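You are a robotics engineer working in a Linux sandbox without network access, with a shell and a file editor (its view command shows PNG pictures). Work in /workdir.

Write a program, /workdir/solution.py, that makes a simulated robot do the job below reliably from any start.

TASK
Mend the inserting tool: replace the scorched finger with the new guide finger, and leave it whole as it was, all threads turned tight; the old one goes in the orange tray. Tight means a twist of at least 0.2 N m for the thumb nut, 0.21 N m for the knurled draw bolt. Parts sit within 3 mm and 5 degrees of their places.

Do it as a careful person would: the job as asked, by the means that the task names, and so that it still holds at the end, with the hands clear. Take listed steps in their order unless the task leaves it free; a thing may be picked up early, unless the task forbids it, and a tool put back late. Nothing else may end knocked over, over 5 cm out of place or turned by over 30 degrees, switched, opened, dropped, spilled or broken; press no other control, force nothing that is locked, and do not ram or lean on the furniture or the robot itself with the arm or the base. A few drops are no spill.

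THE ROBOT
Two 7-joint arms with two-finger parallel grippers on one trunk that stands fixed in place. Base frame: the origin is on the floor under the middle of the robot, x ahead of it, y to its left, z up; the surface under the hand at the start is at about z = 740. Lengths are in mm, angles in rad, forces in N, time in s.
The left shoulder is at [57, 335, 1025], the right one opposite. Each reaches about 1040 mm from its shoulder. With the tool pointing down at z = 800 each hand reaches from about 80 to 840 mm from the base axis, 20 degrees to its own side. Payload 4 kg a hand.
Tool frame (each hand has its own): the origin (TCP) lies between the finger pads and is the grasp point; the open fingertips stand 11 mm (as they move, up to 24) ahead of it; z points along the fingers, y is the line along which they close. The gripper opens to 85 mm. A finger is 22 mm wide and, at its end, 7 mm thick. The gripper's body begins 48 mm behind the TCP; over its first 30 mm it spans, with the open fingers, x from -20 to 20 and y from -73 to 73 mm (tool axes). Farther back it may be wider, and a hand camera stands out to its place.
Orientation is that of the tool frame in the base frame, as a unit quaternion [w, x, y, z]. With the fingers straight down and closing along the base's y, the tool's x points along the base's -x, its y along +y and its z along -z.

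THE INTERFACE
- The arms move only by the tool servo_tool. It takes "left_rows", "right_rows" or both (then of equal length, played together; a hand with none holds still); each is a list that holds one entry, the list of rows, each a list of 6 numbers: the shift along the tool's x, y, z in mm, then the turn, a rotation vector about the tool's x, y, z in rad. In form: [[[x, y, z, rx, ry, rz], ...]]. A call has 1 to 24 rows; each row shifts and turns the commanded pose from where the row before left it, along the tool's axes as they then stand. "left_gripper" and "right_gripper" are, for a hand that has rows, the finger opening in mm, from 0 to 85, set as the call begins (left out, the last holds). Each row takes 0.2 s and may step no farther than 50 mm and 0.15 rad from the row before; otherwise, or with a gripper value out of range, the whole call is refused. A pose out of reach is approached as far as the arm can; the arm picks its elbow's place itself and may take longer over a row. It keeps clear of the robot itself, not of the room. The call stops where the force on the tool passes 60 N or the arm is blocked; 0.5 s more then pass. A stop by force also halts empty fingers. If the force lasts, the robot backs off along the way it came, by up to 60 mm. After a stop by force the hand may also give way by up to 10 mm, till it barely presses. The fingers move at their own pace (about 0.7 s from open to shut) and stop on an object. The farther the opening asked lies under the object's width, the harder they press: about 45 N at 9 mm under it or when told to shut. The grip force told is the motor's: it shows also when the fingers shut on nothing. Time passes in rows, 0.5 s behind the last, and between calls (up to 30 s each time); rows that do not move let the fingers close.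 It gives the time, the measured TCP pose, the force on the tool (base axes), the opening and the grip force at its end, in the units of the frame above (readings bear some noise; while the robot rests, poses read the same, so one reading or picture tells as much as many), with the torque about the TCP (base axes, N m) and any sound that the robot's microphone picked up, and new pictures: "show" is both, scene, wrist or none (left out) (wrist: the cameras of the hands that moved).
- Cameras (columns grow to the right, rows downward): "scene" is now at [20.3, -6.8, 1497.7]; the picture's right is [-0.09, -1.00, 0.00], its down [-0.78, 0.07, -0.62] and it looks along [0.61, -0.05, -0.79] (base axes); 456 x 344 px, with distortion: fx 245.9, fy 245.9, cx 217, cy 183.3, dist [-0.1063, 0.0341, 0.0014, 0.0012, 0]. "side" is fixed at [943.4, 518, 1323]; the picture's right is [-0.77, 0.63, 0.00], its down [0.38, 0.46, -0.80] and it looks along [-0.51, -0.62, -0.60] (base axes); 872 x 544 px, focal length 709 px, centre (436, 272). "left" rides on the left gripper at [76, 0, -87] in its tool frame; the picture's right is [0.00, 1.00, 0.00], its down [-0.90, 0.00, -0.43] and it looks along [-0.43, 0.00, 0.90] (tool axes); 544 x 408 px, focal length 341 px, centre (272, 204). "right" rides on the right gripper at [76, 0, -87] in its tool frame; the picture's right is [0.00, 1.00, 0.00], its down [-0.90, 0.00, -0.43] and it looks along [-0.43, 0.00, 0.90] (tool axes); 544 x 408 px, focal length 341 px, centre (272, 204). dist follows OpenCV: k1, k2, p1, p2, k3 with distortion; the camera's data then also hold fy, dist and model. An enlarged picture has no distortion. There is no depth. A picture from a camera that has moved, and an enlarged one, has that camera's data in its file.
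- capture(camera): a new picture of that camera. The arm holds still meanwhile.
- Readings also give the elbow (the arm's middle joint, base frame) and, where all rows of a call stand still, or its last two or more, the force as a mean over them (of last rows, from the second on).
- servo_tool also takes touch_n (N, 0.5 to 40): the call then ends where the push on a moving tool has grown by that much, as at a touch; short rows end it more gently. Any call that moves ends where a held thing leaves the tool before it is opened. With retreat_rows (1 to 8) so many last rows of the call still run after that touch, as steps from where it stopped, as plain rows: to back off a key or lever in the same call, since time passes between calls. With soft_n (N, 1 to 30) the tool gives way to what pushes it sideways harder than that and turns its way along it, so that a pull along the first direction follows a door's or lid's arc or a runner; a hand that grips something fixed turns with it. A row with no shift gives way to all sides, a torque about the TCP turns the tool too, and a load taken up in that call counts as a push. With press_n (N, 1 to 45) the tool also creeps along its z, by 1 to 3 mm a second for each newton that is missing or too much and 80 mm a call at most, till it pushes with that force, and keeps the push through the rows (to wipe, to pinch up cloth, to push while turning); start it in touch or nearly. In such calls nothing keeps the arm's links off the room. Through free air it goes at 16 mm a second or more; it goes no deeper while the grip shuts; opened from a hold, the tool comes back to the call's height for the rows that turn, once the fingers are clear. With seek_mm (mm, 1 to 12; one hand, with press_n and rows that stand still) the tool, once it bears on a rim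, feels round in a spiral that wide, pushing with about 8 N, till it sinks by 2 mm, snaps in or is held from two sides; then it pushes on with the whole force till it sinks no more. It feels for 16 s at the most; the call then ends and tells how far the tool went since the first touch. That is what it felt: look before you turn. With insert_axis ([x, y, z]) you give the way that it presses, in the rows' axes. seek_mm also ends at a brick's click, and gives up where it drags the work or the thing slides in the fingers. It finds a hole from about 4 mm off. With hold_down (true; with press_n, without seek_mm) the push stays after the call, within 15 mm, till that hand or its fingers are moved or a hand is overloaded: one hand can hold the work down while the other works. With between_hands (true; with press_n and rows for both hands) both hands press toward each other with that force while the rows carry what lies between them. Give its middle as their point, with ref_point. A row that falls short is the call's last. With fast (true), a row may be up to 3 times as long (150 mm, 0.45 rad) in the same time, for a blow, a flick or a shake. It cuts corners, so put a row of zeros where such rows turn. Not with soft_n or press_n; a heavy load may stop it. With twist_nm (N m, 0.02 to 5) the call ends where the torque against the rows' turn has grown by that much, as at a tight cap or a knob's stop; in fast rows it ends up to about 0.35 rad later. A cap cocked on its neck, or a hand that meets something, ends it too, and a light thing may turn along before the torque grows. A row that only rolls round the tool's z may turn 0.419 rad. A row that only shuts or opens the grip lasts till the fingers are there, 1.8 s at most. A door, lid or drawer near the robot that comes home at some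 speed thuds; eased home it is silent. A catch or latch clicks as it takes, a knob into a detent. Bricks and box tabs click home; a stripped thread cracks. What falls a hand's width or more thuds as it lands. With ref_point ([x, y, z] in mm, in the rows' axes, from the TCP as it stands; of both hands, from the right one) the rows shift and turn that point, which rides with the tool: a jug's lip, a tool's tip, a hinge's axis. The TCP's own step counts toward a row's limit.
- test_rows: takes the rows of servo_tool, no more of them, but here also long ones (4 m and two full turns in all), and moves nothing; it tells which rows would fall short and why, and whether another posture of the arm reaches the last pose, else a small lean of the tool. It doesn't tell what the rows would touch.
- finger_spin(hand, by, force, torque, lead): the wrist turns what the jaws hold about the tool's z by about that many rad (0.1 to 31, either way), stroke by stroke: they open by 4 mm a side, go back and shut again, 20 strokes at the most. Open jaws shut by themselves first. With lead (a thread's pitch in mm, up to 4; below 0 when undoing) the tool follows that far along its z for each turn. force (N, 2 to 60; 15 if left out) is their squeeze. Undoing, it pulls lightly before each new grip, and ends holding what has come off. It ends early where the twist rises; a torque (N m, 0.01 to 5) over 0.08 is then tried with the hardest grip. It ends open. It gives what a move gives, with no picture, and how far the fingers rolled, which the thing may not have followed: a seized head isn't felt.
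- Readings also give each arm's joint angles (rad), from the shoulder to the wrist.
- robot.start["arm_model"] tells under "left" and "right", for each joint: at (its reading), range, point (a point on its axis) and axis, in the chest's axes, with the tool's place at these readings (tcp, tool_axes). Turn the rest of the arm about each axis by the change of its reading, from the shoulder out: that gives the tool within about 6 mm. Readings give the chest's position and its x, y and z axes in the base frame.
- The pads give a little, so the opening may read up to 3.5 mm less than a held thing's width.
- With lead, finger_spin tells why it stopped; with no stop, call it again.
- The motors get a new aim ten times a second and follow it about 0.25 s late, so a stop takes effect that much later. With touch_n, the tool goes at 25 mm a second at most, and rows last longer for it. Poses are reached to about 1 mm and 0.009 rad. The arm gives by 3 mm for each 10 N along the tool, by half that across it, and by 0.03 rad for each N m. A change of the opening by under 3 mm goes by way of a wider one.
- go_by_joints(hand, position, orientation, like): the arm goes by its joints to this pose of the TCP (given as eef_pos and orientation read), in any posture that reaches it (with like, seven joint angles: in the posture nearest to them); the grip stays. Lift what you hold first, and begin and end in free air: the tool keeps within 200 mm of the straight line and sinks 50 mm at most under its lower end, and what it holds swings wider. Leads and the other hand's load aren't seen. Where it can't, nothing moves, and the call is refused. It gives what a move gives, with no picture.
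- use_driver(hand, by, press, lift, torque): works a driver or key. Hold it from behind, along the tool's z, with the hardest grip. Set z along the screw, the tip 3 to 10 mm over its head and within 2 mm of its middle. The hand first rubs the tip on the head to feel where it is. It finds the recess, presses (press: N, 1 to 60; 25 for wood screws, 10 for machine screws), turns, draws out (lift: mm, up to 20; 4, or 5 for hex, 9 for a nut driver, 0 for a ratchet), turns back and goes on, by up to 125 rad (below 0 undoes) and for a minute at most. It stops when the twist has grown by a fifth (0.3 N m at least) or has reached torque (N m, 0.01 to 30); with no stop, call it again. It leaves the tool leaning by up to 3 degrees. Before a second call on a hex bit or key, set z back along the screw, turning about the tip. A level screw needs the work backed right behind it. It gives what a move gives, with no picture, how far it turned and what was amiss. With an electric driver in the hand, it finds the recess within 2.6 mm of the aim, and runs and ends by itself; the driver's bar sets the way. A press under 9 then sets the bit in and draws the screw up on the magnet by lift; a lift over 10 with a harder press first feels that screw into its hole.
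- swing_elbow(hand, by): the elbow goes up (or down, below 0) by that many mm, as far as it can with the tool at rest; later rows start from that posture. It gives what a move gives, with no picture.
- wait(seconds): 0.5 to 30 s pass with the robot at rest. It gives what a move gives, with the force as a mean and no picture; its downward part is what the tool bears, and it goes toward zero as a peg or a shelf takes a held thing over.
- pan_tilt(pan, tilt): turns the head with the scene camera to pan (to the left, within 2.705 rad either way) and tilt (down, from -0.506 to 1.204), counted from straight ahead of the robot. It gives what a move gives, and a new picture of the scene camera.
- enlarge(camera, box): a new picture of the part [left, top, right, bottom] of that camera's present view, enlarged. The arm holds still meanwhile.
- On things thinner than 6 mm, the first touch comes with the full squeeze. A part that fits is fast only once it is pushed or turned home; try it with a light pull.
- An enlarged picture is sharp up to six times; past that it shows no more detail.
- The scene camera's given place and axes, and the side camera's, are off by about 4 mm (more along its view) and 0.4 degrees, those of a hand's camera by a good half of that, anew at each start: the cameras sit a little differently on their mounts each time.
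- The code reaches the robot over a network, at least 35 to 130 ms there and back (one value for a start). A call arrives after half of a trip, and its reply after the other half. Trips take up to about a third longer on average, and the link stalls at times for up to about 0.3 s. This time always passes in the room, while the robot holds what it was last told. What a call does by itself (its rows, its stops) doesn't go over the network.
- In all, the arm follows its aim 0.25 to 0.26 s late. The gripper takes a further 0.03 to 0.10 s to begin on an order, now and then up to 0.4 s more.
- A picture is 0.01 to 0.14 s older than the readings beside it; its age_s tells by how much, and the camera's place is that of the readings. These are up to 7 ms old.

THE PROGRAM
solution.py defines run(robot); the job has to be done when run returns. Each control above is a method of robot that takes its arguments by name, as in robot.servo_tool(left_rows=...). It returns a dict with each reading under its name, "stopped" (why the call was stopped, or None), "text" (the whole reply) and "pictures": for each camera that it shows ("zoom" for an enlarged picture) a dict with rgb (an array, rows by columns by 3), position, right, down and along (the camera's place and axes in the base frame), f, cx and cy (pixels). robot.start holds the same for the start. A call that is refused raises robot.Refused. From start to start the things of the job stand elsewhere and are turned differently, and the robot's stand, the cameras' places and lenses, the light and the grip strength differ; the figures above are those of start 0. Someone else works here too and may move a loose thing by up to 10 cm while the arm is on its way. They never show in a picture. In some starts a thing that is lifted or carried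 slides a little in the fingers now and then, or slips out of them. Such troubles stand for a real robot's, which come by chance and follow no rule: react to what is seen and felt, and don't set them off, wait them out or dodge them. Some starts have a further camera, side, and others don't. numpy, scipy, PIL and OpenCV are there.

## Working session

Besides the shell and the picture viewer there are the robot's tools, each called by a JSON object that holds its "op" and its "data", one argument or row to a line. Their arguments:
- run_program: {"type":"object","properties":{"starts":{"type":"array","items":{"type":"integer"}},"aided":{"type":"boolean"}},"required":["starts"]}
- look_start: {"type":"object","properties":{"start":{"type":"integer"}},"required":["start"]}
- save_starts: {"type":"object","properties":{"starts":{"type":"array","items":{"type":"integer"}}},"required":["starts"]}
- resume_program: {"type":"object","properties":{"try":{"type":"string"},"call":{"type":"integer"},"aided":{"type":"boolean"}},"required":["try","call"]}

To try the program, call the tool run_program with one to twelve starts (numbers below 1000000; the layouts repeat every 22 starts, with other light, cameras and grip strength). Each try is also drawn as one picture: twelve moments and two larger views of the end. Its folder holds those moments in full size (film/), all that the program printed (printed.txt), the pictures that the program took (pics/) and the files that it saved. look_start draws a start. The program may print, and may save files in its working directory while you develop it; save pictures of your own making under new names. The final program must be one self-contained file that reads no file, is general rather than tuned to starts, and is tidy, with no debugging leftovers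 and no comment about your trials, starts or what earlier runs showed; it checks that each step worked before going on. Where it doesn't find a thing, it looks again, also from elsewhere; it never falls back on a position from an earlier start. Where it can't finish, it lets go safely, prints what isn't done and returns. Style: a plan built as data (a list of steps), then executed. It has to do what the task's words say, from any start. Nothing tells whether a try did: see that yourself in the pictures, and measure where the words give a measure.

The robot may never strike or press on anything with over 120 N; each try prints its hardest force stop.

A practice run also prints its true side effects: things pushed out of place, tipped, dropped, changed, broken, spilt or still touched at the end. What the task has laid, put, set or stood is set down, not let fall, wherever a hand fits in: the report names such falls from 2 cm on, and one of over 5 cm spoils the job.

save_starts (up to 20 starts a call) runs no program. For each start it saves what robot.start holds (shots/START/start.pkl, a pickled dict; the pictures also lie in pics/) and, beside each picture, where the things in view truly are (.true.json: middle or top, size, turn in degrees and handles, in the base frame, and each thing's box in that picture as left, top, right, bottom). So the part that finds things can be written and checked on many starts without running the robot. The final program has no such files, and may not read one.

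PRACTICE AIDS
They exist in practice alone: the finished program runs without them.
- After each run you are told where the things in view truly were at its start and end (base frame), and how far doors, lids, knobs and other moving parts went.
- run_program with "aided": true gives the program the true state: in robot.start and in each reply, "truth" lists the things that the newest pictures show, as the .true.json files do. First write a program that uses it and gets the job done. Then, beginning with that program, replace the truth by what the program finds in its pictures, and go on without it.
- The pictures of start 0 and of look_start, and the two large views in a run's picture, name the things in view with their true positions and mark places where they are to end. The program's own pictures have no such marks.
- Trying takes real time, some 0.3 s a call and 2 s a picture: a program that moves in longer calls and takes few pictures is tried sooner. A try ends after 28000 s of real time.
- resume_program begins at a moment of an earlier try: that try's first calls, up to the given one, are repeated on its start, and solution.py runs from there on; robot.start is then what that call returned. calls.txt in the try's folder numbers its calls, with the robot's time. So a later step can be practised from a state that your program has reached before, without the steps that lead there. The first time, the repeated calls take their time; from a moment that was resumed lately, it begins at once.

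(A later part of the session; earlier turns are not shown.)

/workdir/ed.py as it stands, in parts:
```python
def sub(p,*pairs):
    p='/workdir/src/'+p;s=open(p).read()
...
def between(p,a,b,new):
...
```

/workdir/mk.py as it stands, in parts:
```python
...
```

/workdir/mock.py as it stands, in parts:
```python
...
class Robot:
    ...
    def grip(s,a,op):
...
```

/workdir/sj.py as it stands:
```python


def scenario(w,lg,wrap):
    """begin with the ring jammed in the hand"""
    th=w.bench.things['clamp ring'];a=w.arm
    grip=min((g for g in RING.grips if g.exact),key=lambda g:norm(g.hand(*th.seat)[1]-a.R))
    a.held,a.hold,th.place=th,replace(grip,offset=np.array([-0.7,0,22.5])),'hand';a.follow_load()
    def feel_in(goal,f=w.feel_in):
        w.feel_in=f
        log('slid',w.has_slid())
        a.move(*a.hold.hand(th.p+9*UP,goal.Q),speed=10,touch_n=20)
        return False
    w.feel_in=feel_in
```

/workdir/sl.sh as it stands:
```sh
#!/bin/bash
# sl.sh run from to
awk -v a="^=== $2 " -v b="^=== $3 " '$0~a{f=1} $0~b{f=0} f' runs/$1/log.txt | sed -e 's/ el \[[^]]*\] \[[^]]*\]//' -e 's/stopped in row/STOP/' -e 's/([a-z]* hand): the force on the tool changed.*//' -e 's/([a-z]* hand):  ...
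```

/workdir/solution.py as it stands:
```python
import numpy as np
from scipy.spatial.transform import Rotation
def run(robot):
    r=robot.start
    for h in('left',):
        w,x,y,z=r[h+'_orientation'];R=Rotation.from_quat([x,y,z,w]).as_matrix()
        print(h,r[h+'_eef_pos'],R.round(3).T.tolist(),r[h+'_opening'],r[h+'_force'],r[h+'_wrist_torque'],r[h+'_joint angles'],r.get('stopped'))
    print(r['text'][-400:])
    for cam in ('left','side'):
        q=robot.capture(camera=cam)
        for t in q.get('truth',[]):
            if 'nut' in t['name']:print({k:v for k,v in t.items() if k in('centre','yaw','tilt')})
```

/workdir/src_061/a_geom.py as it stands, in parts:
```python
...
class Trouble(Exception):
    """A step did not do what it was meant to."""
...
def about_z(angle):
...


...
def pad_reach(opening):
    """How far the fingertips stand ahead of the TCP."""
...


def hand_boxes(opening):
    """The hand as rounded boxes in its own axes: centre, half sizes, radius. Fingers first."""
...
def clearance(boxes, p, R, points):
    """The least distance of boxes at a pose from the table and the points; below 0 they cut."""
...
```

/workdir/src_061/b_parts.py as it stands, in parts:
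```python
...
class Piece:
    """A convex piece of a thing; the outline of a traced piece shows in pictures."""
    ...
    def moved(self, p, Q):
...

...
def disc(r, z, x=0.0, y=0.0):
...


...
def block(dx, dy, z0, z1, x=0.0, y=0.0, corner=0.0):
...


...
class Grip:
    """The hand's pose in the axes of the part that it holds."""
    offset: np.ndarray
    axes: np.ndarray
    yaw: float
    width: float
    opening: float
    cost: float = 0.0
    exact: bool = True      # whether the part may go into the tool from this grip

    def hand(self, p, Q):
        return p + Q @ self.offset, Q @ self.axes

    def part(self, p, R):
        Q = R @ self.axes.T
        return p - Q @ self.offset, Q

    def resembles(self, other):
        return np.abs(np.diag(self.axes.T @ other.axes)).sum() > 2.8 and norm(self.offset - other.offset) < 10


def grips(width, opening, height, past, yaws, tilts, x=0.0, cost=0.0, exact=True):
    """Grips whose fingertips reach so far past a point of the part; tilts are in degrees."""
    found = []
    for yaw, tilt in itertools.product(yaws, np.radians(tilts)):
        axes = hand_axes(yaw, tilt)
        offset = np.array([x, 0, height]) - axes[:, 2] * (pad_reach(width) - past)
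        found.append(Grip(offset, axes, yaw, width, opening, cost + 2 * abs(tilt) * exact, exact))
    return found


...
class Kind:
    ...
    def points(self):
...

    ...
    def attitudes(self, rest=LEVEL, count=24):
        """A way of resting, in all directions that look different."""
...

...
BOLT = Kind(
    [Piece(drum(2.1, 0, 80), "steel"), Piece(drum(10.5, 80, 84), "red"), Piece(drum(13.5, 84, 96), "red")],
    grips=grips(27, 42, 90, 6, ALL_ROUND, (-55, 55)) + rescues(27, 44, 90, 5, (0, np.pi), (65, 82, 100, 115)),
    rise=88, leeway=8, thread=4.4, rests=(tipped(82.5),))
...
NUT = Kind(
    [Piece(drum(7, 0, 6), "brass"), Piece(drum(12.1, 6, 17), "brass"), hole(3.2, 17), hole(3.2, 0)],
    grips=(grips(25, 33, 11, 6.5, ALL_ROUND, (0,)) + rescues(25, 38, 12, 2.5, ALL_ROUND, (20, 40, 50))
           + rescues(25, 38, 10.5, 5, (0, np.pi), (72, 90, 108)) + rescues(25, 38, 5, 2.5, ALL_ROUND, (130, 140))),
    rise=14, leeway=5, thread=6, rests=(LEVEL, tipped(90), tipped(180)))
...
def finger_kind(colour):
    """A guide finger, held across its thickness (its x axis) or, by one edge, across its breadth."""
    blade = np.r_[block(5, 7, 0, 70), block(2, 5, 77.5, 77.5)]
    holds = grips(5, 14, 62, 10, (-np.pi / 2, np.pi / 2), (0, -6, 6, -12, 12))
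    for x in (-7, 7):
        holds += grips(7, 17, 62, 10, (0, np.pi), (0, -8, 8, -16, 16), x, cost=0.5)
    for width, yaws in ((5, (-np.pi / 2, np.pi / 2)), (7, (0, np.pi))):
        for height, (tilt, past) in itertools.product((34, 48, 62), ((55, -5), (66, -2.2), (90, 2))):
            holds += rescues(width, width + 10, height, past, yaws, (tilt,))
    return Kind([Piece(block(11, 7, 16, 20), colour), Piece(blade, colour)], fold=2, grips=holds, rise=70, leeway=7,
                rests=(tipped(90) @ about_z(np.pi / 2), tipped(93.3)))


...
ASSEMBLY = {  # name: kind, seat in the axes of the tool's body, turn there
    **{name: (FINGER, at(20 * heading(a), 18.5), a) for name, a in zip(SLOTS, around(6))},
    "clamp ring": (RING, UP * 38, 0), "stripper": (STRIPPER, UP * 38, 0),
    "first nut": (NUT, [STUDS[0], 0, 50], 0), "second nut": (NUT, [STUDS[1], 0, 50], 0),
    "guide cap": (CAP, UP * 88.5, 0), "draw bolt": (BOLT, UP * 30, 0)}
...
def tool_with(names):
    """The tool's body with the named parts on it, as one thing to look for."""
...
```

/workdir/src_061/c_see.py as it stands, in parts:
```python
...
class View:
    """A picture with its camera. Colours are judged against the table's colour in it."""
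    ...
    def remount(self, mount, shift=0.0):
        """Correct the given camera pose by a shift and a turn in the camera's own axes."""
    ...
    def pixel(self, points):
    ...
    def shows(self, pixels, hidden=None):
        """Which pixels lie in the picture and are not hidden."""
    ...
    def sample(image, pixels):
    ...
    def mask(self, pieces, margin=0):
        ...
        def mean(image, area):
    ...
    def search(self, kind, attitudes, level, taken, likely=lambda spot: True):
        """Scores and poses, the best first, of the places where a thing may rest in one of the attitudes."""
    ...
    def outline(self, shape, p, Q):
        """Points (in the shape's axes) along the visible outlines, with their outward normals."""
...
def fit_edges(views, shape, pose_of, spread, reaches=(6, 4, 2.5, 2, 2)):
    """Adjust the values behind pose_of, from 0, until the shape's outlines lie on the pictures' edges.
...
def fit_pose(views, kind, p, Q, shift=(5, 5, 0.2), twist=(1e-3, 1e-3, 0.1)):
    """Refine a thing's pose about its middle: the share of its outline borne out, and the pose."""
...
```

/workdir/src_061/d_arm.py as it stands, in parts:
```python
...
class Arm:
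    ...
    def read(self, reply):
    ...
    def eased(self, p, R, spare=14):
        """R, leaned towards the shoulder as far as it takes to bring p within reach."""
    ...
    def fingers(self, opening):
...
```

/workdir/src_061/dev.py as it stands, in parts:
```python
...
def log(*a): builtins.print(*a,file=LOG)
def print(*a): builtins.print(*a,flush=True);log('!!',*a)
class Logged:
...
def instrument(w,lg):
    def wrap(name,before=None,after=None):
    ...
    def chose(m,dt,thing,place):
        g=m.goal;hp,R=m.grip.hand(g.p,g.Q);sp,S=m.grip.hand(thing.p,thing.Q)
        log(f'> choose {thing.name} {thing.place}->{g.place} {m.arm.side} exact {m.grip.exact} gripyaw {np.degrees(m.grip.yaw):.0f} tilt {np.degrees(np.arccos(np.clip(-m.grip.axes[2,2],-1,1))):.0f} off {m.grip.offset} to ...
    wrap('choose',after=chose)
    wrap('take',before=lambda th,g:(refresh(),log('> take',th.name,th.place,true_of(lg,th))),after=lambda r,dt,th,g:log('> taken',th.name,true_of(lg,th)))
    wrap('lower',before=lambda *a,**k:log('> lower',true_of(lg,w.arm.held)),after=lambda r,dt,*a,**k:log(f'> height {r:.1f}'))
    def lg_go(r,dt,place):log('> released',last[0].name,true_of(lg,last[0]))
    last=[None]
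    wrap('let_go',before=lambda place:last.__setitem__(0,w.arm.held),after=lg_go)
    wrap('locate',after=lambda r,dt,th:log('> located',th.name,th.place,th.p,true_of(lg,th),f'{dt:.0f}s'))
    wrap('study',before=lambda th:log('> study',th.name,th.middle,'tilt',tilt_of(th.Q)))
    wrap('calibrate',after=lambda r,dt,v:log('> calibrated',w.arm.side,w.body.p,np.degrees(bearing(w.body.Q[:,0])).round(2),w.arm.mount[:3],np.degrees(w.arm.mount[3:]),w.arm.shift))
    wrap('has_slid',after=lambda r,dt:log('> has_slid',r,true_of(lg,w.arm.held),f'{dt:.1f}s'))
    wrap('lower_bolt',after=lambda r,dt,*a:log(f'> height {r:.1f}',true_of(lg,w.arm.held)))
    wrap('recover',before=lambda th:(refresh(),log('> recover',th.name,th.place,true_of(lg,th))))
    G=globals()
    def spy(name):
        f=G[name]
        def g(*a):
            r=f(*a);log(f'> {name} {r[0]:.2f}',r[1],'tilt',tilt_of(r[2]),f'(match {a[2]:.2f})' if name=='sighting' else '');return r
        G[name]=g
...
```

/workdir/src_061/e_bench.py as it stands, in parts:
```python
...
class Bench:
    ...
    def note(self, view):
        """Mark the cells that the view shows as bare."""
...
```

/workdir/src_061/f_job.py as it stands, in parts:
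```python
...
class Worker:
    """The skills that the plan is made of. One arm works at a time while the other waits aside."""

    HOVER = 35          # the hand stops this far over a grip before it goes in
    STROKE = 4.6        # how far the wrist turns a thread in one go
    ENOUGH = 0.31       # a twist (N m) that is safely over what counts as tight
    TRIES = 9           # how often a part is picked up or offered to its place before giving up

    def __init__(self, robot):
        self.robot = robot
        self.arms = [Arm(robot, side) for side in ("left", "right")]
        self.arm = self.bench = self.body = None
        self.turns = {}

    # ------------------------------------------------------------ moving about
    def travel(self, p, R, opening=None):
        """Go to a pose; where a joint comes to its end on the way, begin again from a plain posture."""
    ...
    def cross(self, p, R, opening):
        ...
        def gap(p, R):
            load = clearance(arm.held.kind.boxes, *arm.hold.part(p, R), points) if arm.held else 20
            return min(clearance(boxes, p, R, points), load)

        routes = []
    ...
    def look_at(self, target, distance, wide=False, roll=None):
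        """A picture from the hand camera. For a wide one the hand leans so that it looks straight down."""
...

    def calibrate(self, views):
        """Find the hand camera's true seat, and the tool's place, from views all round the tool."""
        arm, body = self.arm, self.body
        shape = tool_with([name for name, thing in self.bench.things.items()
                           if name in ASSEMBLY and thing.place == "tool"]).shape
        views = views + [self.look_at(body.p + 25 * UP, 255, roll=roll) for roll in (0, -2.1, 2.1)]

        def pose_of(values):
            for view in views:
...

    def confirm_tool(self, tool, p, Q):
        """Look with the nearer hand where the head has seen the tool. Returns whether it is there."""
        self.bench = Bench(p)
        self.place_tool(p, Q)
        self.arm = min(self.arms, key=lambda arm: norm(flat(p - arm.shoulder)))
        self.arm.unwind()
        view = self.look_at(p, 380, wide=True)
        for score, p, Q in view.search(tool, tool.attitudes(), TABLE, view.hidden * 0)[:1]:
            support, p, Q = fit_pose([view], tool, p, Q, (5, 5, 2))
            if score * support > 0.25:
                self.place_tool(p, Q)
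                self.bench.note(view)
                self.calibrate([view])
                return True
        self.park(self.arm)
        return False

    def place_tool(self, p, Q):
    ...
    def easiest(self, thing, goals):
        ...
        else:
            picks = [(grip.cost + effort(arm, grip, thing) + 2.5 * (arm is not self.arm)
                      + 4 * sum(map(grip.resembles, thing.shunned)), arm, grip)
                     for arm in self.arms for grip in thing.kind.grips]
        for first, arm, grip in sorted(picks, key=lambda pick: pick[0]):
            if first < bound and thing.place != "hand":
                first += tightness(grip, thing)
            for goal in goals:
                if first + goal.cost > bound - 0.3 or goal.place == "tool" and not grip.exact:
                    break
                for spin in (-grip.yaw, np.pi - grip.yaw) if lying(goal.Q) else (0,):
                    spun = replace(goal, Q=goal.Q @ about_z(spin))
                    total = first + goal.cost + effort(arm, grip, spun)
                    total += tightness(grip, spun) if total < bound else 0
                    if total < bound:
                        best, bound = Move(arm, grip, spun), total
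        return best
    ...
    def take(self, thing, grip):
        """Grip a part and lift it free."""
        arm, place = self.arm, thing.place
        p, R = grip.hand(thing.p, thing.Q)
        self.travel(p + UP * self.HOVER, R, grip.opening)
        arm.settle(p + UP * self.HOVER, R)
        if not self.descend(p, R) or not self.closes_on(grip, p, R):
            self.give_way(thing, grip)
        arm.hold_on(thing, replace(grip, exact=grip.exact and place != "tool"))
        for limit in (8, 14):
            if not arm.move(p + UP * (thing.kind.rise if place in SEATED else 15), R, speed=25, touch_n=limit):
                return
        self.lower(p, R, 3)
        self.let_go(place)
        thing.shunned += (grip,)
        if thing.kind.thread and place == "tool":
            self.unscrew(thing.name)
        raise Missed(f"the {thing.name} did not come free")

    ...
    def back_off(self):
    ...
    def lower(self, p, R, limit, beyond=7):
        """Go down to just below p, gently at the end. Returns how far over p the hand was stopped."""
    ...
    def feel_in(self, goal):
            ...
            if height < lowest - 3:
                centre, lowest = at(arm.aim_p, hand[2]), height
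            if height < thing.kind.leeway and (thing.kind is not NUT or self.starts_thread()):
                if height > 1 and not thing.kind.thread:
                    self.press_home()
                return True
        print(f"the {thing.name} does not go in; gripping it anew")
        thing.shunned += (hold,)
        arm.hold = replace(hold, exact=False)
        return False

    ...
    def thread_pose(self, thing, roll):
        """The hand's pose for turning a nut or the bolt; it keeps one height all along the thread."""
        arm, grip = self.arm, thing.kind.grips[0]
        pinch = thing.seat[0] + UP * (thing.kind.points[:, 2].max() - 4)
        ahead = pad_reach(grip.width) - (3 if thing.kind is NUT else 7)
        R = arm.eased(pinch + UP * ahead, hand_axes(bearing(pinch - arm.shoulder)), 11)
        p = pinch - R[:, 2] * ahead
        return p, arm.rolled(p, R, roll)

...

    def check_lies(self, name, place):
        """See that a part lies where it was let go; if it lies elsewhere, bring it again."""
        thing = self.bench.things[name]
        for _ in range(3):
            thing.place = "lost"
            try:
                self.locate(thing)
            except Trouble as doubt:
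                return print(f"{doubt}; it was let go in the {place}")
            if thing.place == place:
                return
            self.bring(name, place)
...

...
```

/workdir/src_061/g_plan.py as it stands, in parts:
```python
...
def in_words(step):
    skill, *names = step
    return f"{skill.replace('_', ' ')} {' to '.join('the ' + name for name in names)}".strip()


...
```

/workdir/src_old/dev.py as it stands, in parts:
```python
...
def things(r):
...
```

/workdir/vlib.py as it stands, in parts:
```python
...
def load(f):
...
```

{"op": "resume_program", "data": {
  "try": "runs/062_start122",
  "call": 162,
  "aided": true
}}

```text
start 122: the program ran to its end; ended at 366 s after 2 calls; force stops 0; side effects: none; picture: runs/064_start122/film.png
truly, at the start (base frame, mm): guide finger middle [696.0, 53.0, 797.0], turned -135.0 degrees; guide finger middle [716.0, 48.0, 797.0], turned -75.0 degrees; guide finger middle [730.0, 62.0, 797.0], turned -15.0 degrees; guide finger middle [725.0, 81.0, 797.0], turned 45.0 degrees; guide finger middle [605.0, -124.0, 783.0], turned -135.0 degrees; guide finger middle [691.0, 72.0, 797.0], turned 165.0 degrees; clamp ring middle [711.0, 67.0, 784.0], turned -135.0 degrees; bronze stripper middle [711.0, 67.0, 814.0], turned -135.0 degrees; guide cap middle [711.0, 67.0, 839.0], turned -135.0 degrees; thumb nut middle [755.0, 111.0, 798.0], turned -135.0 degrees; thumb nut middle [667.0, 23.0, 799.0], turned -135.0 degrees; knurled draw bolt middle [711.0, 67.0, 818.0], turned -135.0 degrees; scorched finger middle [705.0, 86.0, 797.0], turned 105.0 degrees; orange tray top [435.0, -110.0, 744.0], turned -135.0 degrees; orange tray middle [435.0, -110.0, 755.0], turned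 -135.0 degrees; inserting tool leaflet middle [865.0, -212.0, 873.0], turned -142.0 degrees
truly, at the end (base frame, mm): guide finger middle [697.0, 53.0, 797.0], turned -135.0 degrees; guide finger middle [716.0, 48.0, 797.0], turned -75.0 degrees; guide finger middle [730.0, 62.0, 797.0], turned -15.0 degrees; guide finger middle [725.0, 81.0, 797.0], turned 45.0 degrees; guide finger middle [605.0, -124.0, 783.0], turned -135.0 degrees; guide finger middle [691.0, 72.0, 797.0], turned 165.0 degrees; clamp ring middle [711.0, 67.0, 784.0], turned -135.0 degrees; bronze stripper middle [560.0, -15.0, 776.0], turned -139.0 degrees; guide cap middle [698.0, 246.0, 750.0], turned -134.0 degrees; thumb nut middle [755.0, 111.0, 798.0], turned -135.0 degrees; thumb nut middle [479.0, 45.0, 748.0], turned 5.0 degrees; knurled draw bolt middle [557.0, 122.0, 749.0], turned 166.0 degrees; scorched finger middle [706.0, 86.0, 797.0], turned 105.0 degrees; orange tray top [435.0, -110.0, 744.0], turned -135.0 degrees; inserting tool leaflet middle [865.0, -212.0, 873.0], turned -142.0 degrees; orange tray middle [435.0, -110.0, 755.0], turned -135.0 degrees
left [755.3, 110.4, 830.7] [[-0.898, -0.439, -0.037], [-0.438, 0.898, -0.033], [0.048, -0.013, -0.999]] 32.8 [-0.2, 0.3, 1.3] [-0.01, 0.0, -0.03] [0.316, 1.25, 0.07, 0.374, -0.065, 1.468, 2.396] None
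0.31, -0.1]
right_wrist_torque: [-0.03, -0.03, -0.01]
right_opening: 85.4
right_grasp_force: 0.1
right_joint angles: [-1.215, -0.021, -0.321, 1.707, -0.003, 1.459, 0.028]
right_elbow: [51.3, -324.1, 1445.9]
left joints allow a turn about the tool's z of: [0.698, -5.585]
chest position: [0.2, 0.0, 1024.8]
chest axes: [[1.0, 0.0, 0.0], [0.0, 1.0, 0.0], [0.0, 0.0, 1.0]]
head pan, tilt: [0.077, 0.918]
{'centre': [755.0, 111.0, 798.0], 'yaw': -135.0, 'tilt': 0}
{'centre': [479.0, 45.0, 748.0], 'yaw': 5.0, 'tilt': 0}
{'centre': [755.0, 111.0, 798.0], 'yaw': -135.0, 'tilt': 0}
{'centre': [479.0, 45.0, 748.0], 'yaw': 5.0, 'tilt': 0}
```

```bash
cd /workdir && python3 mk.py stop=9
```

```text
(no output)
```

{"op": "run_program", "data": {
  "starts": [122],
  "aided": true
}}

```text
start 122: the program ran to its end; ended at 481 s after 206 calls; force stops 0; side effects: it nut is still touched; picture: runs/065_start122/film.png
truly, at the start (base frame, mm): guide finger middle [696.0, 53.0, 797.0], turned -135.0 degrees; guide finger middle [716.0, 48.0, 797.0], turned -75.0 degrees; guide finger middle [730.0, 62.0, 797.0], turned -15.0 degrees; guide finger middle [725.0, 81.0, 797.0], turned 45.0 degrees; guide finger middle [605.0, -124.0, 783.0], turned -135.0 degrees; guide finger middle [691.0, 72.0, 797.0], turned 165.0 degrees; clamp ring middle [711.0, 67.0, 784.0], turned -135.0 degrees; bronze stripper middle [711.0, 67.0, 814.0], turned -135.0 degrees; guide cap middle [711.0, 67.0, 839.0], turned -135.0 degrees; thumb nut middle [755.0, 111.0, 798.0], turned -135.0 degrees; thumb nut middle [667.0, 23.0, 799.0], turned -135.0 degrees; knurled draw bolt middle [711.0, 67.0, 818.0], turned -135.0 degrees; scorched finger middle [705.0, 86.0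, 797.0], turned 105.0 degrees; orange tray top [435.0, -110.0, 744.0], turned -135.0 degrees; orange tray middle [435.0, -110.0, 755.0], turned -135.0 degrees; inserting tool leaflet middle [865.0, -212.0, 873.0], turned -142.0 degrees
truly, at the end (base frame, mm): guide finger middle [697.0, 53.0, 797.0], turned -135.0 degrees; guide finger middle [716.0, 48.0, 797.0], turned -75.0 degrees; guide finger middle [730.0, 62.0, 797.0], turned -15.0 degrees; guide finger middle [725.0, 81.0, 797.0], turned 45.0 degrees; guide finger middle [605.0, -124.0, 783.0], turned -135.0 degrees; guide finger middle [691.0, 72.0, 797.0], turned 165.0 degrees; clamp ring middle [711.0, 67.0, 784.0], turned -135.0 degrees; bronze stripper middle [577.0, -35.0, 776.0], turned -133.0 degrees; guide cap middle [699.0, 245.0, 750.0], turned -135.0 degrees; thumb nut middle [757.0, 112.0, 809.0], turned -6.0 degrees; thumb nut middle [620.0, 186.0, 748.0], turned 33.0 degrees; knurled draw bolt middle [538.0, 83.0, 749.0], turned 166.0 degrees; scorched finger middle [706.0, 86.0, 797.0], turned 105.0 degrees; orange tray top [435.0, -110.0, 744.0], turned -135.0 degrees; inserting tool leaflet middle [865.0, -212.0, 873.0], turned -142.0 degrees; orange tray middle [435.0, -110.0, 755.0], turned -135.0 degrees
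the stripper slipped out of the hand; trying again
done 480.9 206 {'draw bolt': 28, 'first nut': 41, 'second nut': 40}
```

```bash
cd /workdir && ./sl.sh 065_start122 6 7 210 | head -16; ./sl.sh 065_start122 8 9 210 | head -16; grep calibrated runs/065_start122/log.txt
```

```text
=== 6 unscrew ['first nut'] call 104 t=213.9
  #105 [217.1] l rows=8 gripp=33.0: [666.7  24.5 862.3] lean [-0.2 -0. ] y-166 F [-0.5  0.7  0.6] T -0.02 op 33.3 0 j7 2.3
  #106 [219.3] l rows=8 touch=5: [666.5  23.7 825.9] lean [-0.1 -0. ] y-166 F [-0.2 -0.1  0.2] T -0.03 op 33.3 0 j7 2.3
  #107 [220.3] l rows=2: [667.7  24.3 826.7] lean [-0.1 -0. ] y-166 F [0.6 0.1 0.4] T 0.0 op 33.3 0 j7 2.3
  #108 [221.3] l rows=1 gripp=0.0: [667.5  23.3 826.9] lean [-0.1 -0.1] y-166 F [ 0.2 -1.3  0.1] T -0.02 op 26.0 40 j7 2.3
  #109 [226.5] l rows=13: [666.9  22.7 827.7] lean [ 0.2 -0.3] y97 F [-3.3 -1.8  1.1] T -0.02 op 26.0 39 j7 -1.9
  #110 [227.5] l rows=1 gripp=33.0: [668.1  24.4 826.9] lean [ 0.1 -0.2] y97 F [-1.1 -0.4  0.3] T 0.02 op 32.8 0 j7 -1.9
  #111 [232.7] l rows=14: [668.   24.3 827.3] lean [0.1 0. ] y-167 F [-0.3 -0.2 -0.6] T -0.01 op 32.8 0 j7 2.2
  #112 [233.7] l rows=1 gripp=0.0: [668.   23.5 827.5] lean [0.1 0. ] y-167 F [ 0.7 -1.4  0.2] T -0.01 op 25.9 40 j7 2.2
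  #113 [238.6] l rows=13: [667.   21.9 828.3] lean [ 0.  -0.2] y97 F [-2.1 -1.6 -0.3] T -0.02 op 25.9 39 j7 -1.9
  #114 [240.2] l rows=3 touch=6: [667.   21.9 828.3] lean [ 0.1 -0.1] y97 F [-3.5 -0.4 -0.1] T -0.03 op 25.9 40 j7 -1.9 STOP 3 
  #115 [241.2] l rows=1 gripp=33.0: [667.9  24.  828.4] lean [ 0.  -0.2] y97 F [-0.8  0.1 -0.1] T -0.02 op 32.6 0 j7 -1.9
  #116 [246.3] l rows=14: [667.6  24.8 827.6] lean [0.1 0. ] y-167 F [0.3 0.5 0.3] T 0.02 op 32.6 0 j7 2.2
  #117 [247.3] l rows=2: [667.8  23.4 827.5] lean [0.1 0. ] y-167 F [0.8 0.8 0.5] T 0.01 op 32.6 0 j7 2.2
  #118 [248.3] l rows=1 gripp=0.0: [667.8  23.3 827.5] lean [0.1 0. ] y-167 F [ 0.4 -0.5  0.1] T -0.02 op 25.6 39 j7 2.2
  #119 [253.3] l rows=13: [667.   22.3 828.4] lean [-0.2 -0.1] y97 F [-1.5 -2.3  0.4] T 0.04 op 25.4 40 j7 -1.9
=== 8 unscrew ['second nut'] call 159 t=349.3
  #160 [355.1] l rows=24 gripp=33.0: [740.1 118.6 856.3] lean [ 3.  -0.8] y-131 F [-0.1 -0.6  0.8] T 0.0 op 33.4 0 j7 2.0
  #161 [356.4] l rows=4 gripp=33.0: [755.3 110.7 861.9] lean [ 3.3 -1.2] y-154 F [ 0.6 -0.5 -0.6] T -0.01 op 33.4 0 j7 2.4
  #162 [358.4] l rows=7 touch=5: [755.  110.8 827. ] lean [ 2.8 -0.8] y-154 F [ 0.2 -0.6  0.1] T 0.03 op 33.4 0 j7 2.4
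  #163 [359.4] l rows=1 gripp=0.0: [754.8 111.7 827.3] lean [ 2.8 -0.8] y-154 F [-1.6  1.3  0.5] T 0.01 op 25.6 40 j7 2.4
  #164 [364.4] l rows=13: [755.6 108.4 831.3] lean [ 3.  -1.1] y75 F [-0.9  0.7  0.8] T 0.0 op 0.0 29 j7 -1.5 STOP 13 (left hand): the held thing left the tool; the commanded pose is now the measured one
  #165 [365.6] l rows=1 gripp=33.0: [755.8 109.  830.8] lean [ 3.  -1.1] y75 F [ 0.2 -0.2  0.4] T -0.02 op 32.7 0 j7 -1.5
  #166 [370.5] l rows=12: [755.4 110.3 826.5] lean [ 2.9 -0.9] y-154 F [ 0.3  0.8 -0.9] T 0.02 op 32.7 0 j7 2.3
  #167 [371.5] l rows=1 gripp=0.0: [755.  111.8 827.4] lean [ 2.9 -0.9] y-154 F [-1.3  1.5  0.2] T -0.03 op 26.0 40 j7 2.3
  #168 [376.4] l rows=13: [754.6 108.8 831.7] lean [ 2.8 -0.9] y75 F [-0.2 -0.5  0.1] T 0.02 op 0.0 32 j7 -1.6 STOP 13 (left hand): the held thing left the tool; the commanded pose is now the measured one
  #169 [377.6] l rows=1 gripp=33.0: [755.5 109.8 831.7] lean [ 2.8 -0.9] y75 F [0.3 0.1 0.2] T -0.02 op 33.0 0 j7 -1.6
  #170 [382.6] l rows=12: [754.7 112.5 827.2] lean [ 2.7 -1. ] y-153 F [-0.2  0.2  0.1] T 0.01 op 33.0 0 j7 2.3
  #171 [383.6] l rows=2: [754.9 111.5 827.3] lean [ 2.7 -1. ] y-153 F [ 0.  -0.1  0. ] T -0.04 op 33.0 0 j7 2.3
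  #172 [384.7] l rows=1 gripp=0.0: [755.9 112.3 827.5] lean [ 2.7 -0.9] y-153 F [-0.1  0.8  0.6] T 0.02 op 25.7 40 j7 2.3
  #173 [390.0] l rows=13: [754.5 108.9 827.4] lean [ 2.8 -0.8] y110 F [-4.2 -0.7  1.3] T -0.02 op 25.7 39 j7 -2.1
  #174 [391.6] l rows=3 touch=6: [754.5 108.9 827.4] lean [ 2.6 -0.9] y110 F [-2.4 -0.9  0.2] T -0.02 op 25.7 39 j7 -2.1 STOP 3 
> calibrated left [711.9  67.2 743. ] 44.5 [-1.   1.5  0.5] [-0.1 -0.3  0.2] [0. 0. 0.]
```

```bash
cd /workdir && grep -h '^> calibrated' runs/0[2-9]*/log.txt | python3 -c "
import sys,re,numpy as np
Z=[]
for l in sys.stdin:
    v=re.findall(r'\[([^]]*)\]',l);p=np.array(v[0].split(),float);m=np.array(v[1].split(),float);s=np.array(v[3].split(),float)
    Z.append((p[2]-740-s[2],m[2],m[1]))
Z=np.array(Z);print(len(Z),Z.mean(0),Z.std(0));print(np.sort(Z[:,0]).round(1));print(np.corrcoef(Z.T).round(2))
"; grep -n "body.p\[2\]\|TABLE" src/[a-z]_*.py | cut -c1-150; for s in 0 1 2 3 4 5 6 7 8 9 10 11 12 13 14 15 16 17 18 19 20 21; do python3 - <<E
import pickle
s=pickle.load(open('shots/$s/start.pkl','rb'))
print($s,s['chest position'],[k for k in s if k not in ('pictures',) and not k.startswith(('left','right','chest'))],s['text'][:0])
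E
done 2>&1 | head -5
```

```text
97 [-0.82164948  0.87216495 -0.34845361] [0.75125007 2.50511815 1.56205742]
[-2.3 -2.3 -2.1 -1.9 -1.9 -1.8 -1.8 -1.8 -1.7 -1.7 -1.7 -1.7 -1.6 -1.6
 -1.5 -1.5 -1.5 -1.5 -1.5 -1.4 -1.4 -1.3 -1.3 -1.3 -1.3 -1.3 -1.3 -1.2
 -1.2 -1.2 -1.2 -1.1 -1.1 -1.1 -1.1 -1.1 -1.1 -1.1 -1.1 -1.1 -1.  -1.
 -1.  -1.  -0.9 -0.9 -0.9 -0.9 -0.9 -0.9 -0.9 -0.8 -0.8 -0.8 -0.8 -0.7
 -0.7 -0.7 -0.7 -0.6 -0.6 -0.6 -0.6 -0.6 -0.6 -0.6 -0.6 -0.5 -0.5 -0.5
 -0.5 -0.5 -0.5 -0.5 -0.5 -0.5 -0.3 -0.3 -0.2 -0.2 -0.2 -0.1 -0.1  0.
  0.1  0.1  0.1  0.1  0.1  0.2  0.3  0.3  0.3  0.4  0.5  0.5  3. ]
[[1.   0.03 0.14]
 [0.03 1.   0.18]
 [0.14 0.18 1.  ]]
src/a_geom.py:16:TABLE = 740.0
src/a_geom.py:108:    return min(lowest.min() - TABLE, gaps.min(initial=20))
src/e_bench.py:11:        self.cells = at(centre, TABLE) + np.array([[(x, y, 0) for y in steps] for x in steps])
src/e_bench.py:63:        self.bare &= np.linalg.norm(self.cells - at(spot, TABLE), axis=2) > radius
src/e_bench.py:67:        way = at(aim, TABLE) - self.cells
src/f_job.py:155:        for score, p, Q in view.search(tool, tool.attitudes(), TABLE, view.hidden * 0)[:1]:
src/f_job.py:180:        places = view.search(kind, attitudes, self.body.p[2], self.bench.taken(view), likely)
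src/f_job.py:203:        for i, view in enumerate(self.views_round(at(thing.middle, TABLE))):
src/f_job.py:226:        spot = at(guess.middle, self.body.p[2])
src/f_job.py:304:            goals += [Goal(costs[k], "table", kind.resting(at(spots[k], self.body.p[2]), Q), Q)
src/f_job.py:404:        under = (goal.p + thing.kind.points @ goal.Q.T) * [1, 1, 0] + self.body.p[2] * UP
src/f_job.py:621:            for score, p, Q in view.search(tool, tool.attitudes()[::2], TABLE, view.hidden)[:2]:
src/f_job.py:765:                self.arm.move(at(self.arm.aim_p, TABLE), speed=20, touch_n=3)
0 [-0.1, 0.0, 1024.7] ['stopped', 'text', 'time_s', 'head pan, tilt', 'arm_model'] 
1 [-0.0, 0.1, 1024.8] ['stopped', 'text', 'time_s', 'head pan, tilt', 'arm_model'] 
2 [-0.0, -0.0, 1024.7] ['stopped', 'text', 'time_s', 'head pan, tilt', 'arm_model'] 
3 [-0.1, 0.2, 1024.8] ['stopped', 'text', 'time_s', 'head pan, tilt', 'arm_model'] 
4 [0.0, 0.0, 1024.6] ['stopped', 'text', 'time_s', 'head pan, tilt', 'arm_model'] 
```

```bash
cd /workdir && cat runs/062_start122/pics/011_left.json; echo; cat > t17.py <<'E'
import sys,json,glob,re,numpy as np,cv2
from PIL import Image
exec(''.join(open(f).read() for f in sorted(glob.glob('/workdir/src/[a-c]_*.py'))))
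np.set_printoptions(precision=2,suppress=True,linewidth=200)
def load(f):
    d=json.load(open(f[:-4]+'.json'));d['rgb']=np.array(Image.open(f).convert('RGB'));return d
def views_of(run):
    fs=sorted(f for f in glob.glob(f'runs/{run}/pics/*.png') if re.search(r'\d+_(left|right)\.png',f) and '/000_' not in f)[:4]
    vs=[]
    for f in fs:
        d=load(f);v=View(d);vs.append(v)
        R=v.axes@np.array([[0,1,0],[-.9,0,-.43],[-.43,0,.9]]);p=v.origin-R@[76,0,-87]
        boxes=hand_boxes(85)[:8]+[0,0,0,1,1,1,0];boxes[:,3:6]+=.7*boxes[:,6:]
        v.hidden=v.mask([Piece(block(2*dx,2*dy,z-dz,z+dz,x,y)).moved(p,R) for x,y,z,dx,dy,dz,_ in boxes],margin=2)
    return vs
tool=tool_with(ASSEMBLY)
def calib(vs,p,Q,spread=[5,5,2,.05,2,2,2,.005,.005,.005],reaches=(10,8,6,4,2.5,2,2)):
    def pose_of(values):
        for view in vs:view.remount(values[4:])
        return p+values[:3],about_z(values[3])@Q
    values,support=fit_edges(vs,tool.shape,pose_of,spread,reaches=reaches)
    return support,*pose_of(values),values[4:]
def first(vs):
    v=vs[0];v.remount(np.zeros(6));score,p,Q=v.search(tool,tool.attitudes(),TABLE,v.hidden*0)[0]
    return fit_pose([v],tool,p,Q,(5,5,2))
if __name__=='__main__':
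  for run in sys.argv[1:]:
    vs=views_of(run);s,p,Q=first(vs);print(run,'first',round(s,2),p)
    for z in (p[2],740,737):
        s,p1,Q1,m=calib(vs,at(p,z),Q);print('  from',round(z,1),round(s,2),p1,m[:3],np.degrees(m[3:]))
    s,p1,Q1,m=calib(vs,p,Q)
    ims=[]
    for v in vs:
        im=cv2.resize((v.rgb*255).astype(np.uint8),None,fx=2,fy=2)
        pts,_=v.outline(tool.shape,p1,Q1)
        for x,y in (v.pixel(pts@Q1.T+p1)+.5)*2-.5:cv2.circle(im,(int(round(x)),int(round(y))),1,(0,255,0),-1)
        ims.append(im[:700,200:900])
    Image.fromarray(np.vstack([np.hstack(ims[:2]),np.hstack(ims[2:])])).save('v/a.png')
E
python3 t17.py 065_start122 062_start122
```

```text
{"position": [700.6, 66.6, 1120.6], "right": [-0.3441, -0.9389, -0.0003], "down": [-0.9328, 0.3418, 0.1143], "along": [-0.1072, 0.0397, -0.9934], "f": 340.9, "cx": 272.0, "cy": 204.0, "age_s": 0.119}
065_start122 first 0.77 [712.78  63.84 744.06]
  from 744.1 0.69 [711.9   67.24 743.04] [-0.99  1.48  0.54] [-0.1  -0.31  0.18]
  from 740 0.69 [711.89  67.14 742.55] [-1.18  0.97  0.91] [-0.16 -0.26  0.12]
  from 737 0.7 [711.97  67.17 741.97] [-0.99  0.72  1.39] [-0.17 -0.31  0.16]
062_start122 first 0.78 [712.94  64.29 744.22]
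  from 744.2 0.77 [711.43  67.07 744.39] [-1.34  1.73 -0.75] [-0.14 -0.13 -0.03]
  from 740 0.76 [711.47  67.05 743.96] [-1.35  1.48 -0.35] [-0.15 -0.13 -0.04]
  from 737 0.77 [711.47  67.06 743.75] [-1.35  1.36 -0.2 ] [-0.17 -0.13 -0.05]
```

View /workdir/v/a.png

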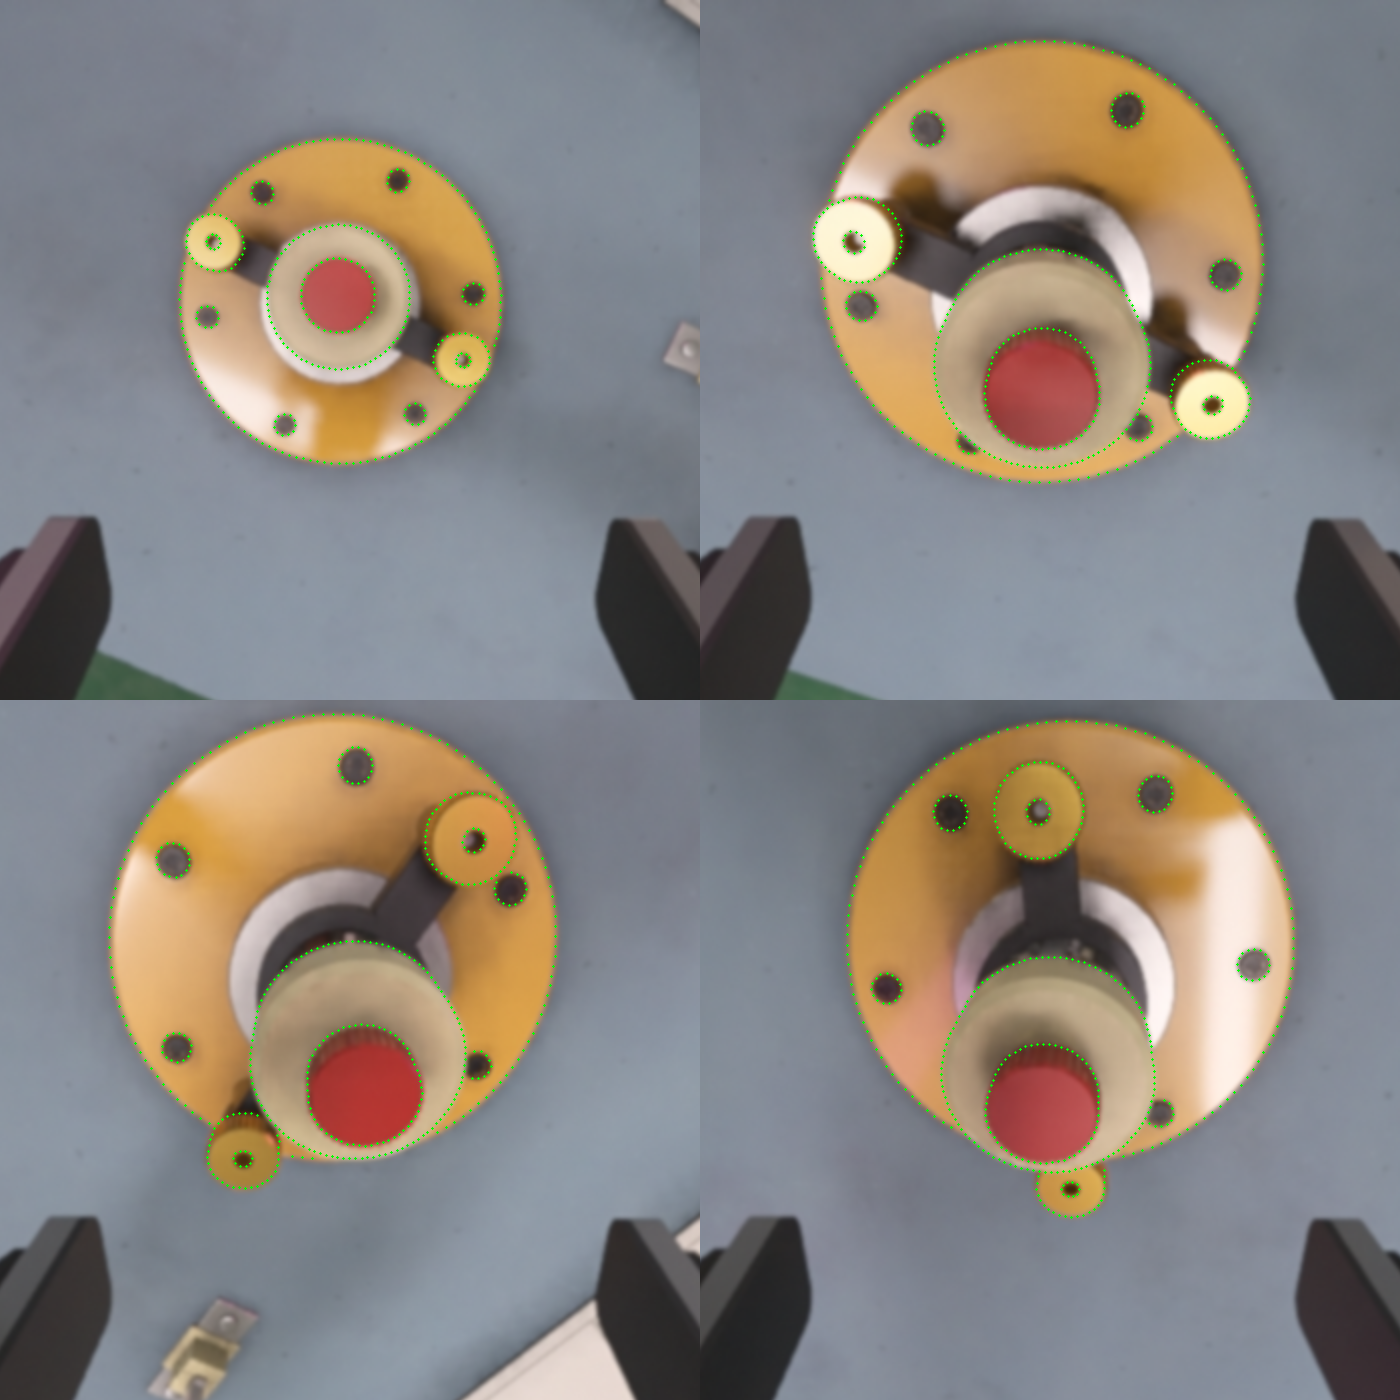

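```bash
cd /workdir && grep -n "exact" src/*.py sf.py sj.py | cut -c1-170; cat ed.py; cat > e22.py <<'E'
from ed import *
between('f_job.py','    def calibrate(self, views):','    def confirm_tool(','''    def fit_tool(self, views, height_doubt):
        """The tool's pose and the hand camera's true seat, fitted to views all round the tool."""
        body = self.body
        shape = tool_with([name for name, thing in self.bench.things.items()
                           if name in ASSEMBLY and thing.place == "tool"]).shape

        def pose_of(values):
            for view in views:
                view.remount(values[4:])
            return body.p + values[:3], about_z(values[3]) @ body.Q

        values, support = fit_edges(views, shape, pose_of, [5, 5, height_doubt, 0.05, 2, 2, 3, 0.005, 0.005, 0.005],
                                    reaches=(10, 8, 6, 4, 2.5, 2, 2))
        if support < 0.55:
            raise Trouble("the tool does not look as it should")
        return (*pose_of(values), values[4:])

    def feel_height(self):
        """Touch the bolt's head with shut fingers. Returns how much higher it is than it seemed."""
        arm, bolt = self.arm, self.bench.things["draw bolt"]
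        _, R = self.thread_pose(bolt, 0)
        p = bolt.p + UP * (BOLT.points[:, 2].max() + np.abs(R[2, :2]) @ [11, 7]) - R[:, 2] * pad_reach(0)
        self.travel(p + 20 * UP, arm.eased(p + 20 * UP, R, 6), 0)
        height = self.lower(p + 3 * UP, R, 3, beyond=14) + 3
        touched = arm.stopped
        self.back_off()
        if not touched:
            raise Trouble("the draw bolt cannot be felt where it was seen")
        return height

    def calibrate(self, views):
        """Calibrate the hand camera on the tool. Pictures from above leave its height in doubt, so that is felt."""
        arm, first = self.arm, all(arm.mount is None for arm in self.arms)
        views = views + [self.look_at(self.body.p + 25 * UP, 255, roll=roll) for roll in (0, -2.1, 2.1)]
        if first:
            self.place_tool(*self.fit_tool(views, 2)[:2])
            self.place_tool(self.body.p + UP * self.feel_height(), self.body.Q)
        p, Q, arm.mount = self.fit_tool(views, 0.1)
        samples = [(view, view.pixel(np.r_[disc(100, 0), disc(115, 0)] + p)) for view in views]
        arm.table = np.median(np.concatenate([view.sample(view.rgb, spots[None])[0, view.shows(spots)]
                                              for view, spots in samples]), 0)
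        if first:
            self.place_tool(p, Q)
        else:
            arm.shift = self.body.p - p
            arm.p, arm.aim_p = arm.p + arm.shift, arm.aim_p + arm.shift
        for view in views:
            view.table, view.maps = arm.table, {}
            view.remount(arm.mount, arm.shift)
            self.bench.note(view)

''')
sub('f_job.py','(3 if thing.kind is NUT else 7)','(4 if thing.kind is NUT else 7)',
 'goal.place == "tool" and not grip.exact','goal.place in grip.barred',
 'replace(grip, exact=grip.exact and place != "tool")','grip.barring("tool") if place == "tool" else grip',
 'arm.hold = replace(hold, exact=False)','arm.hold = hold.barring(goal.place)',
 '''            load = clearance(arm.held.kind.boxes, *arm.hold.part(p, R), points) if arm.held else 20
            return min(clearance(boxes, p, R, points), load)
''','''            sags = (0, self.SLIDE) if arm.held else ()
            load = [clearance(arm.held.kind.boxes, *arm.hold.part(p - sag * UP, R), points) for sag in sags]
            return min([clearance(boxes, p, R, points)] + load)
''',
 '''    STROKE = 4.6 ''','''    SLIDE = 10          # how far a carried part may have slid down between the fingers
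    STROKE = 4.6 ''','TRIES = 9 ','TRIES = 12','check_lies','check_place')
sub('b_parts.py','    exact: bool = True      # whether the part may go into the tool from this grip','    barred: tuple = ()      # the seats into which the part does not go from this grip',
 '    def resembles(self','''    def barring(self, place):
        return replace(self, barred=(*self.barred, place))

    def resembles(self''','cost + 2 * abs(tilt) * exact, exact))','cost + 2 * abs(tilt) * exact, () if exact else ("tool",)))',
 '''fold=2, grips=holds, rise=70, leeway=7,
                rests''','''fold=2, grips=holds, rise=70,
                leeway=12.5, rests''')
sub('g_plan.py','check_lies','check_place','''f"{skill.replace('_', ' ')} {' to '.join('the ' + name for name in names)}".strip()''','''skill.replace("_", " ") + (f" ({', '.join(names)})" if names else "")''')
sub('dev.py','exact {m.grip.exact}','barred {m.grip.barred}',"    wrap('has_slid'","    wrap('feel_height',after=lambda r,dt:log('> felt',round(r,2),'->',round(w.body.p[2]+r,2)))\n    wrap('has_slid'")
E
python3 e22.py; awk 'length>120 {print FILENAME": "FNR}' src/[a-z]_*.py; grep -n "TRIES =" -B5 src/f_job.py; python3 mk.py stop=1
```

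```text
src/b_parts.py:59:    exact: bool = True      # whether the part may go into the tool from this grip
src/b_parts.py:72:def grips(width, opening, height, past, yaws, tilts, x=0.0, cost=0.0, exact=True):
src/b_parts.py:78:        found.append(Grip(offset, axes, yaw, width, opening, cost + 2 * abs(tilt) * exact, exact))
src/b_parts.py:84:    return grips(width, opening, height, past, yaws, (*tilts, *np.negative(tilts)), cost=6, exact=False)
src/dev.py:69:        log(f'> choose {thing.name} {thing.place}->{g.place} {m.arm.side} exact {m.grip.exact} gripyaw {np.degrees(m.grip.yaw):.0f} tilt {np.degrees(np.arcc
src/f_job.py:286:                if first + goal.cost > bound - 0.3 or goal.place == "tool" and not grip.exact:
src/f_job.py:349:        arm.hold_on(thing, replace(grip, exact=grip.exact and place != "tool"))
src/f_job.py:462:        arm.hold = replace(hold, exact=False)
sj.py:6:    grip=min((g for g in RING.grips if g.exact),key=lambda g:norm(g.hand(*th.seat)[1]-a.R))
def sub(p,*pairs):
    p='/workdir/src/'+p;s=open(p).read()
    for a,b in zip(pairs[::2],pairs[1::2]):
        assert s.count(a)==1,(p,a,s.count(a));s=s.replace(a,b)
    open(p,'w').write(s)
def between(p,a,b,new):
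    p='/workdir/src/'+p;s=open(p).read();i=s.index(a);j=s.index(b,i) if b else len(s);open(p,'w').write(s[:i]+new+s[j:])
26-
27-    HOVER = 35          # the hand stops this far over a grip before it goes in
28-    SLIDE = 10          # how far a carried part may have slid down between the fingers
29-    STROKE = 4.6        # how far the wrist turns a thread in one go
30-    ENOUGH = 0.31       # a twist (N m) that is safely over what counts as tight
31:    TRIES = 12          # how often a part is picked up or offered to its place before giving up
```

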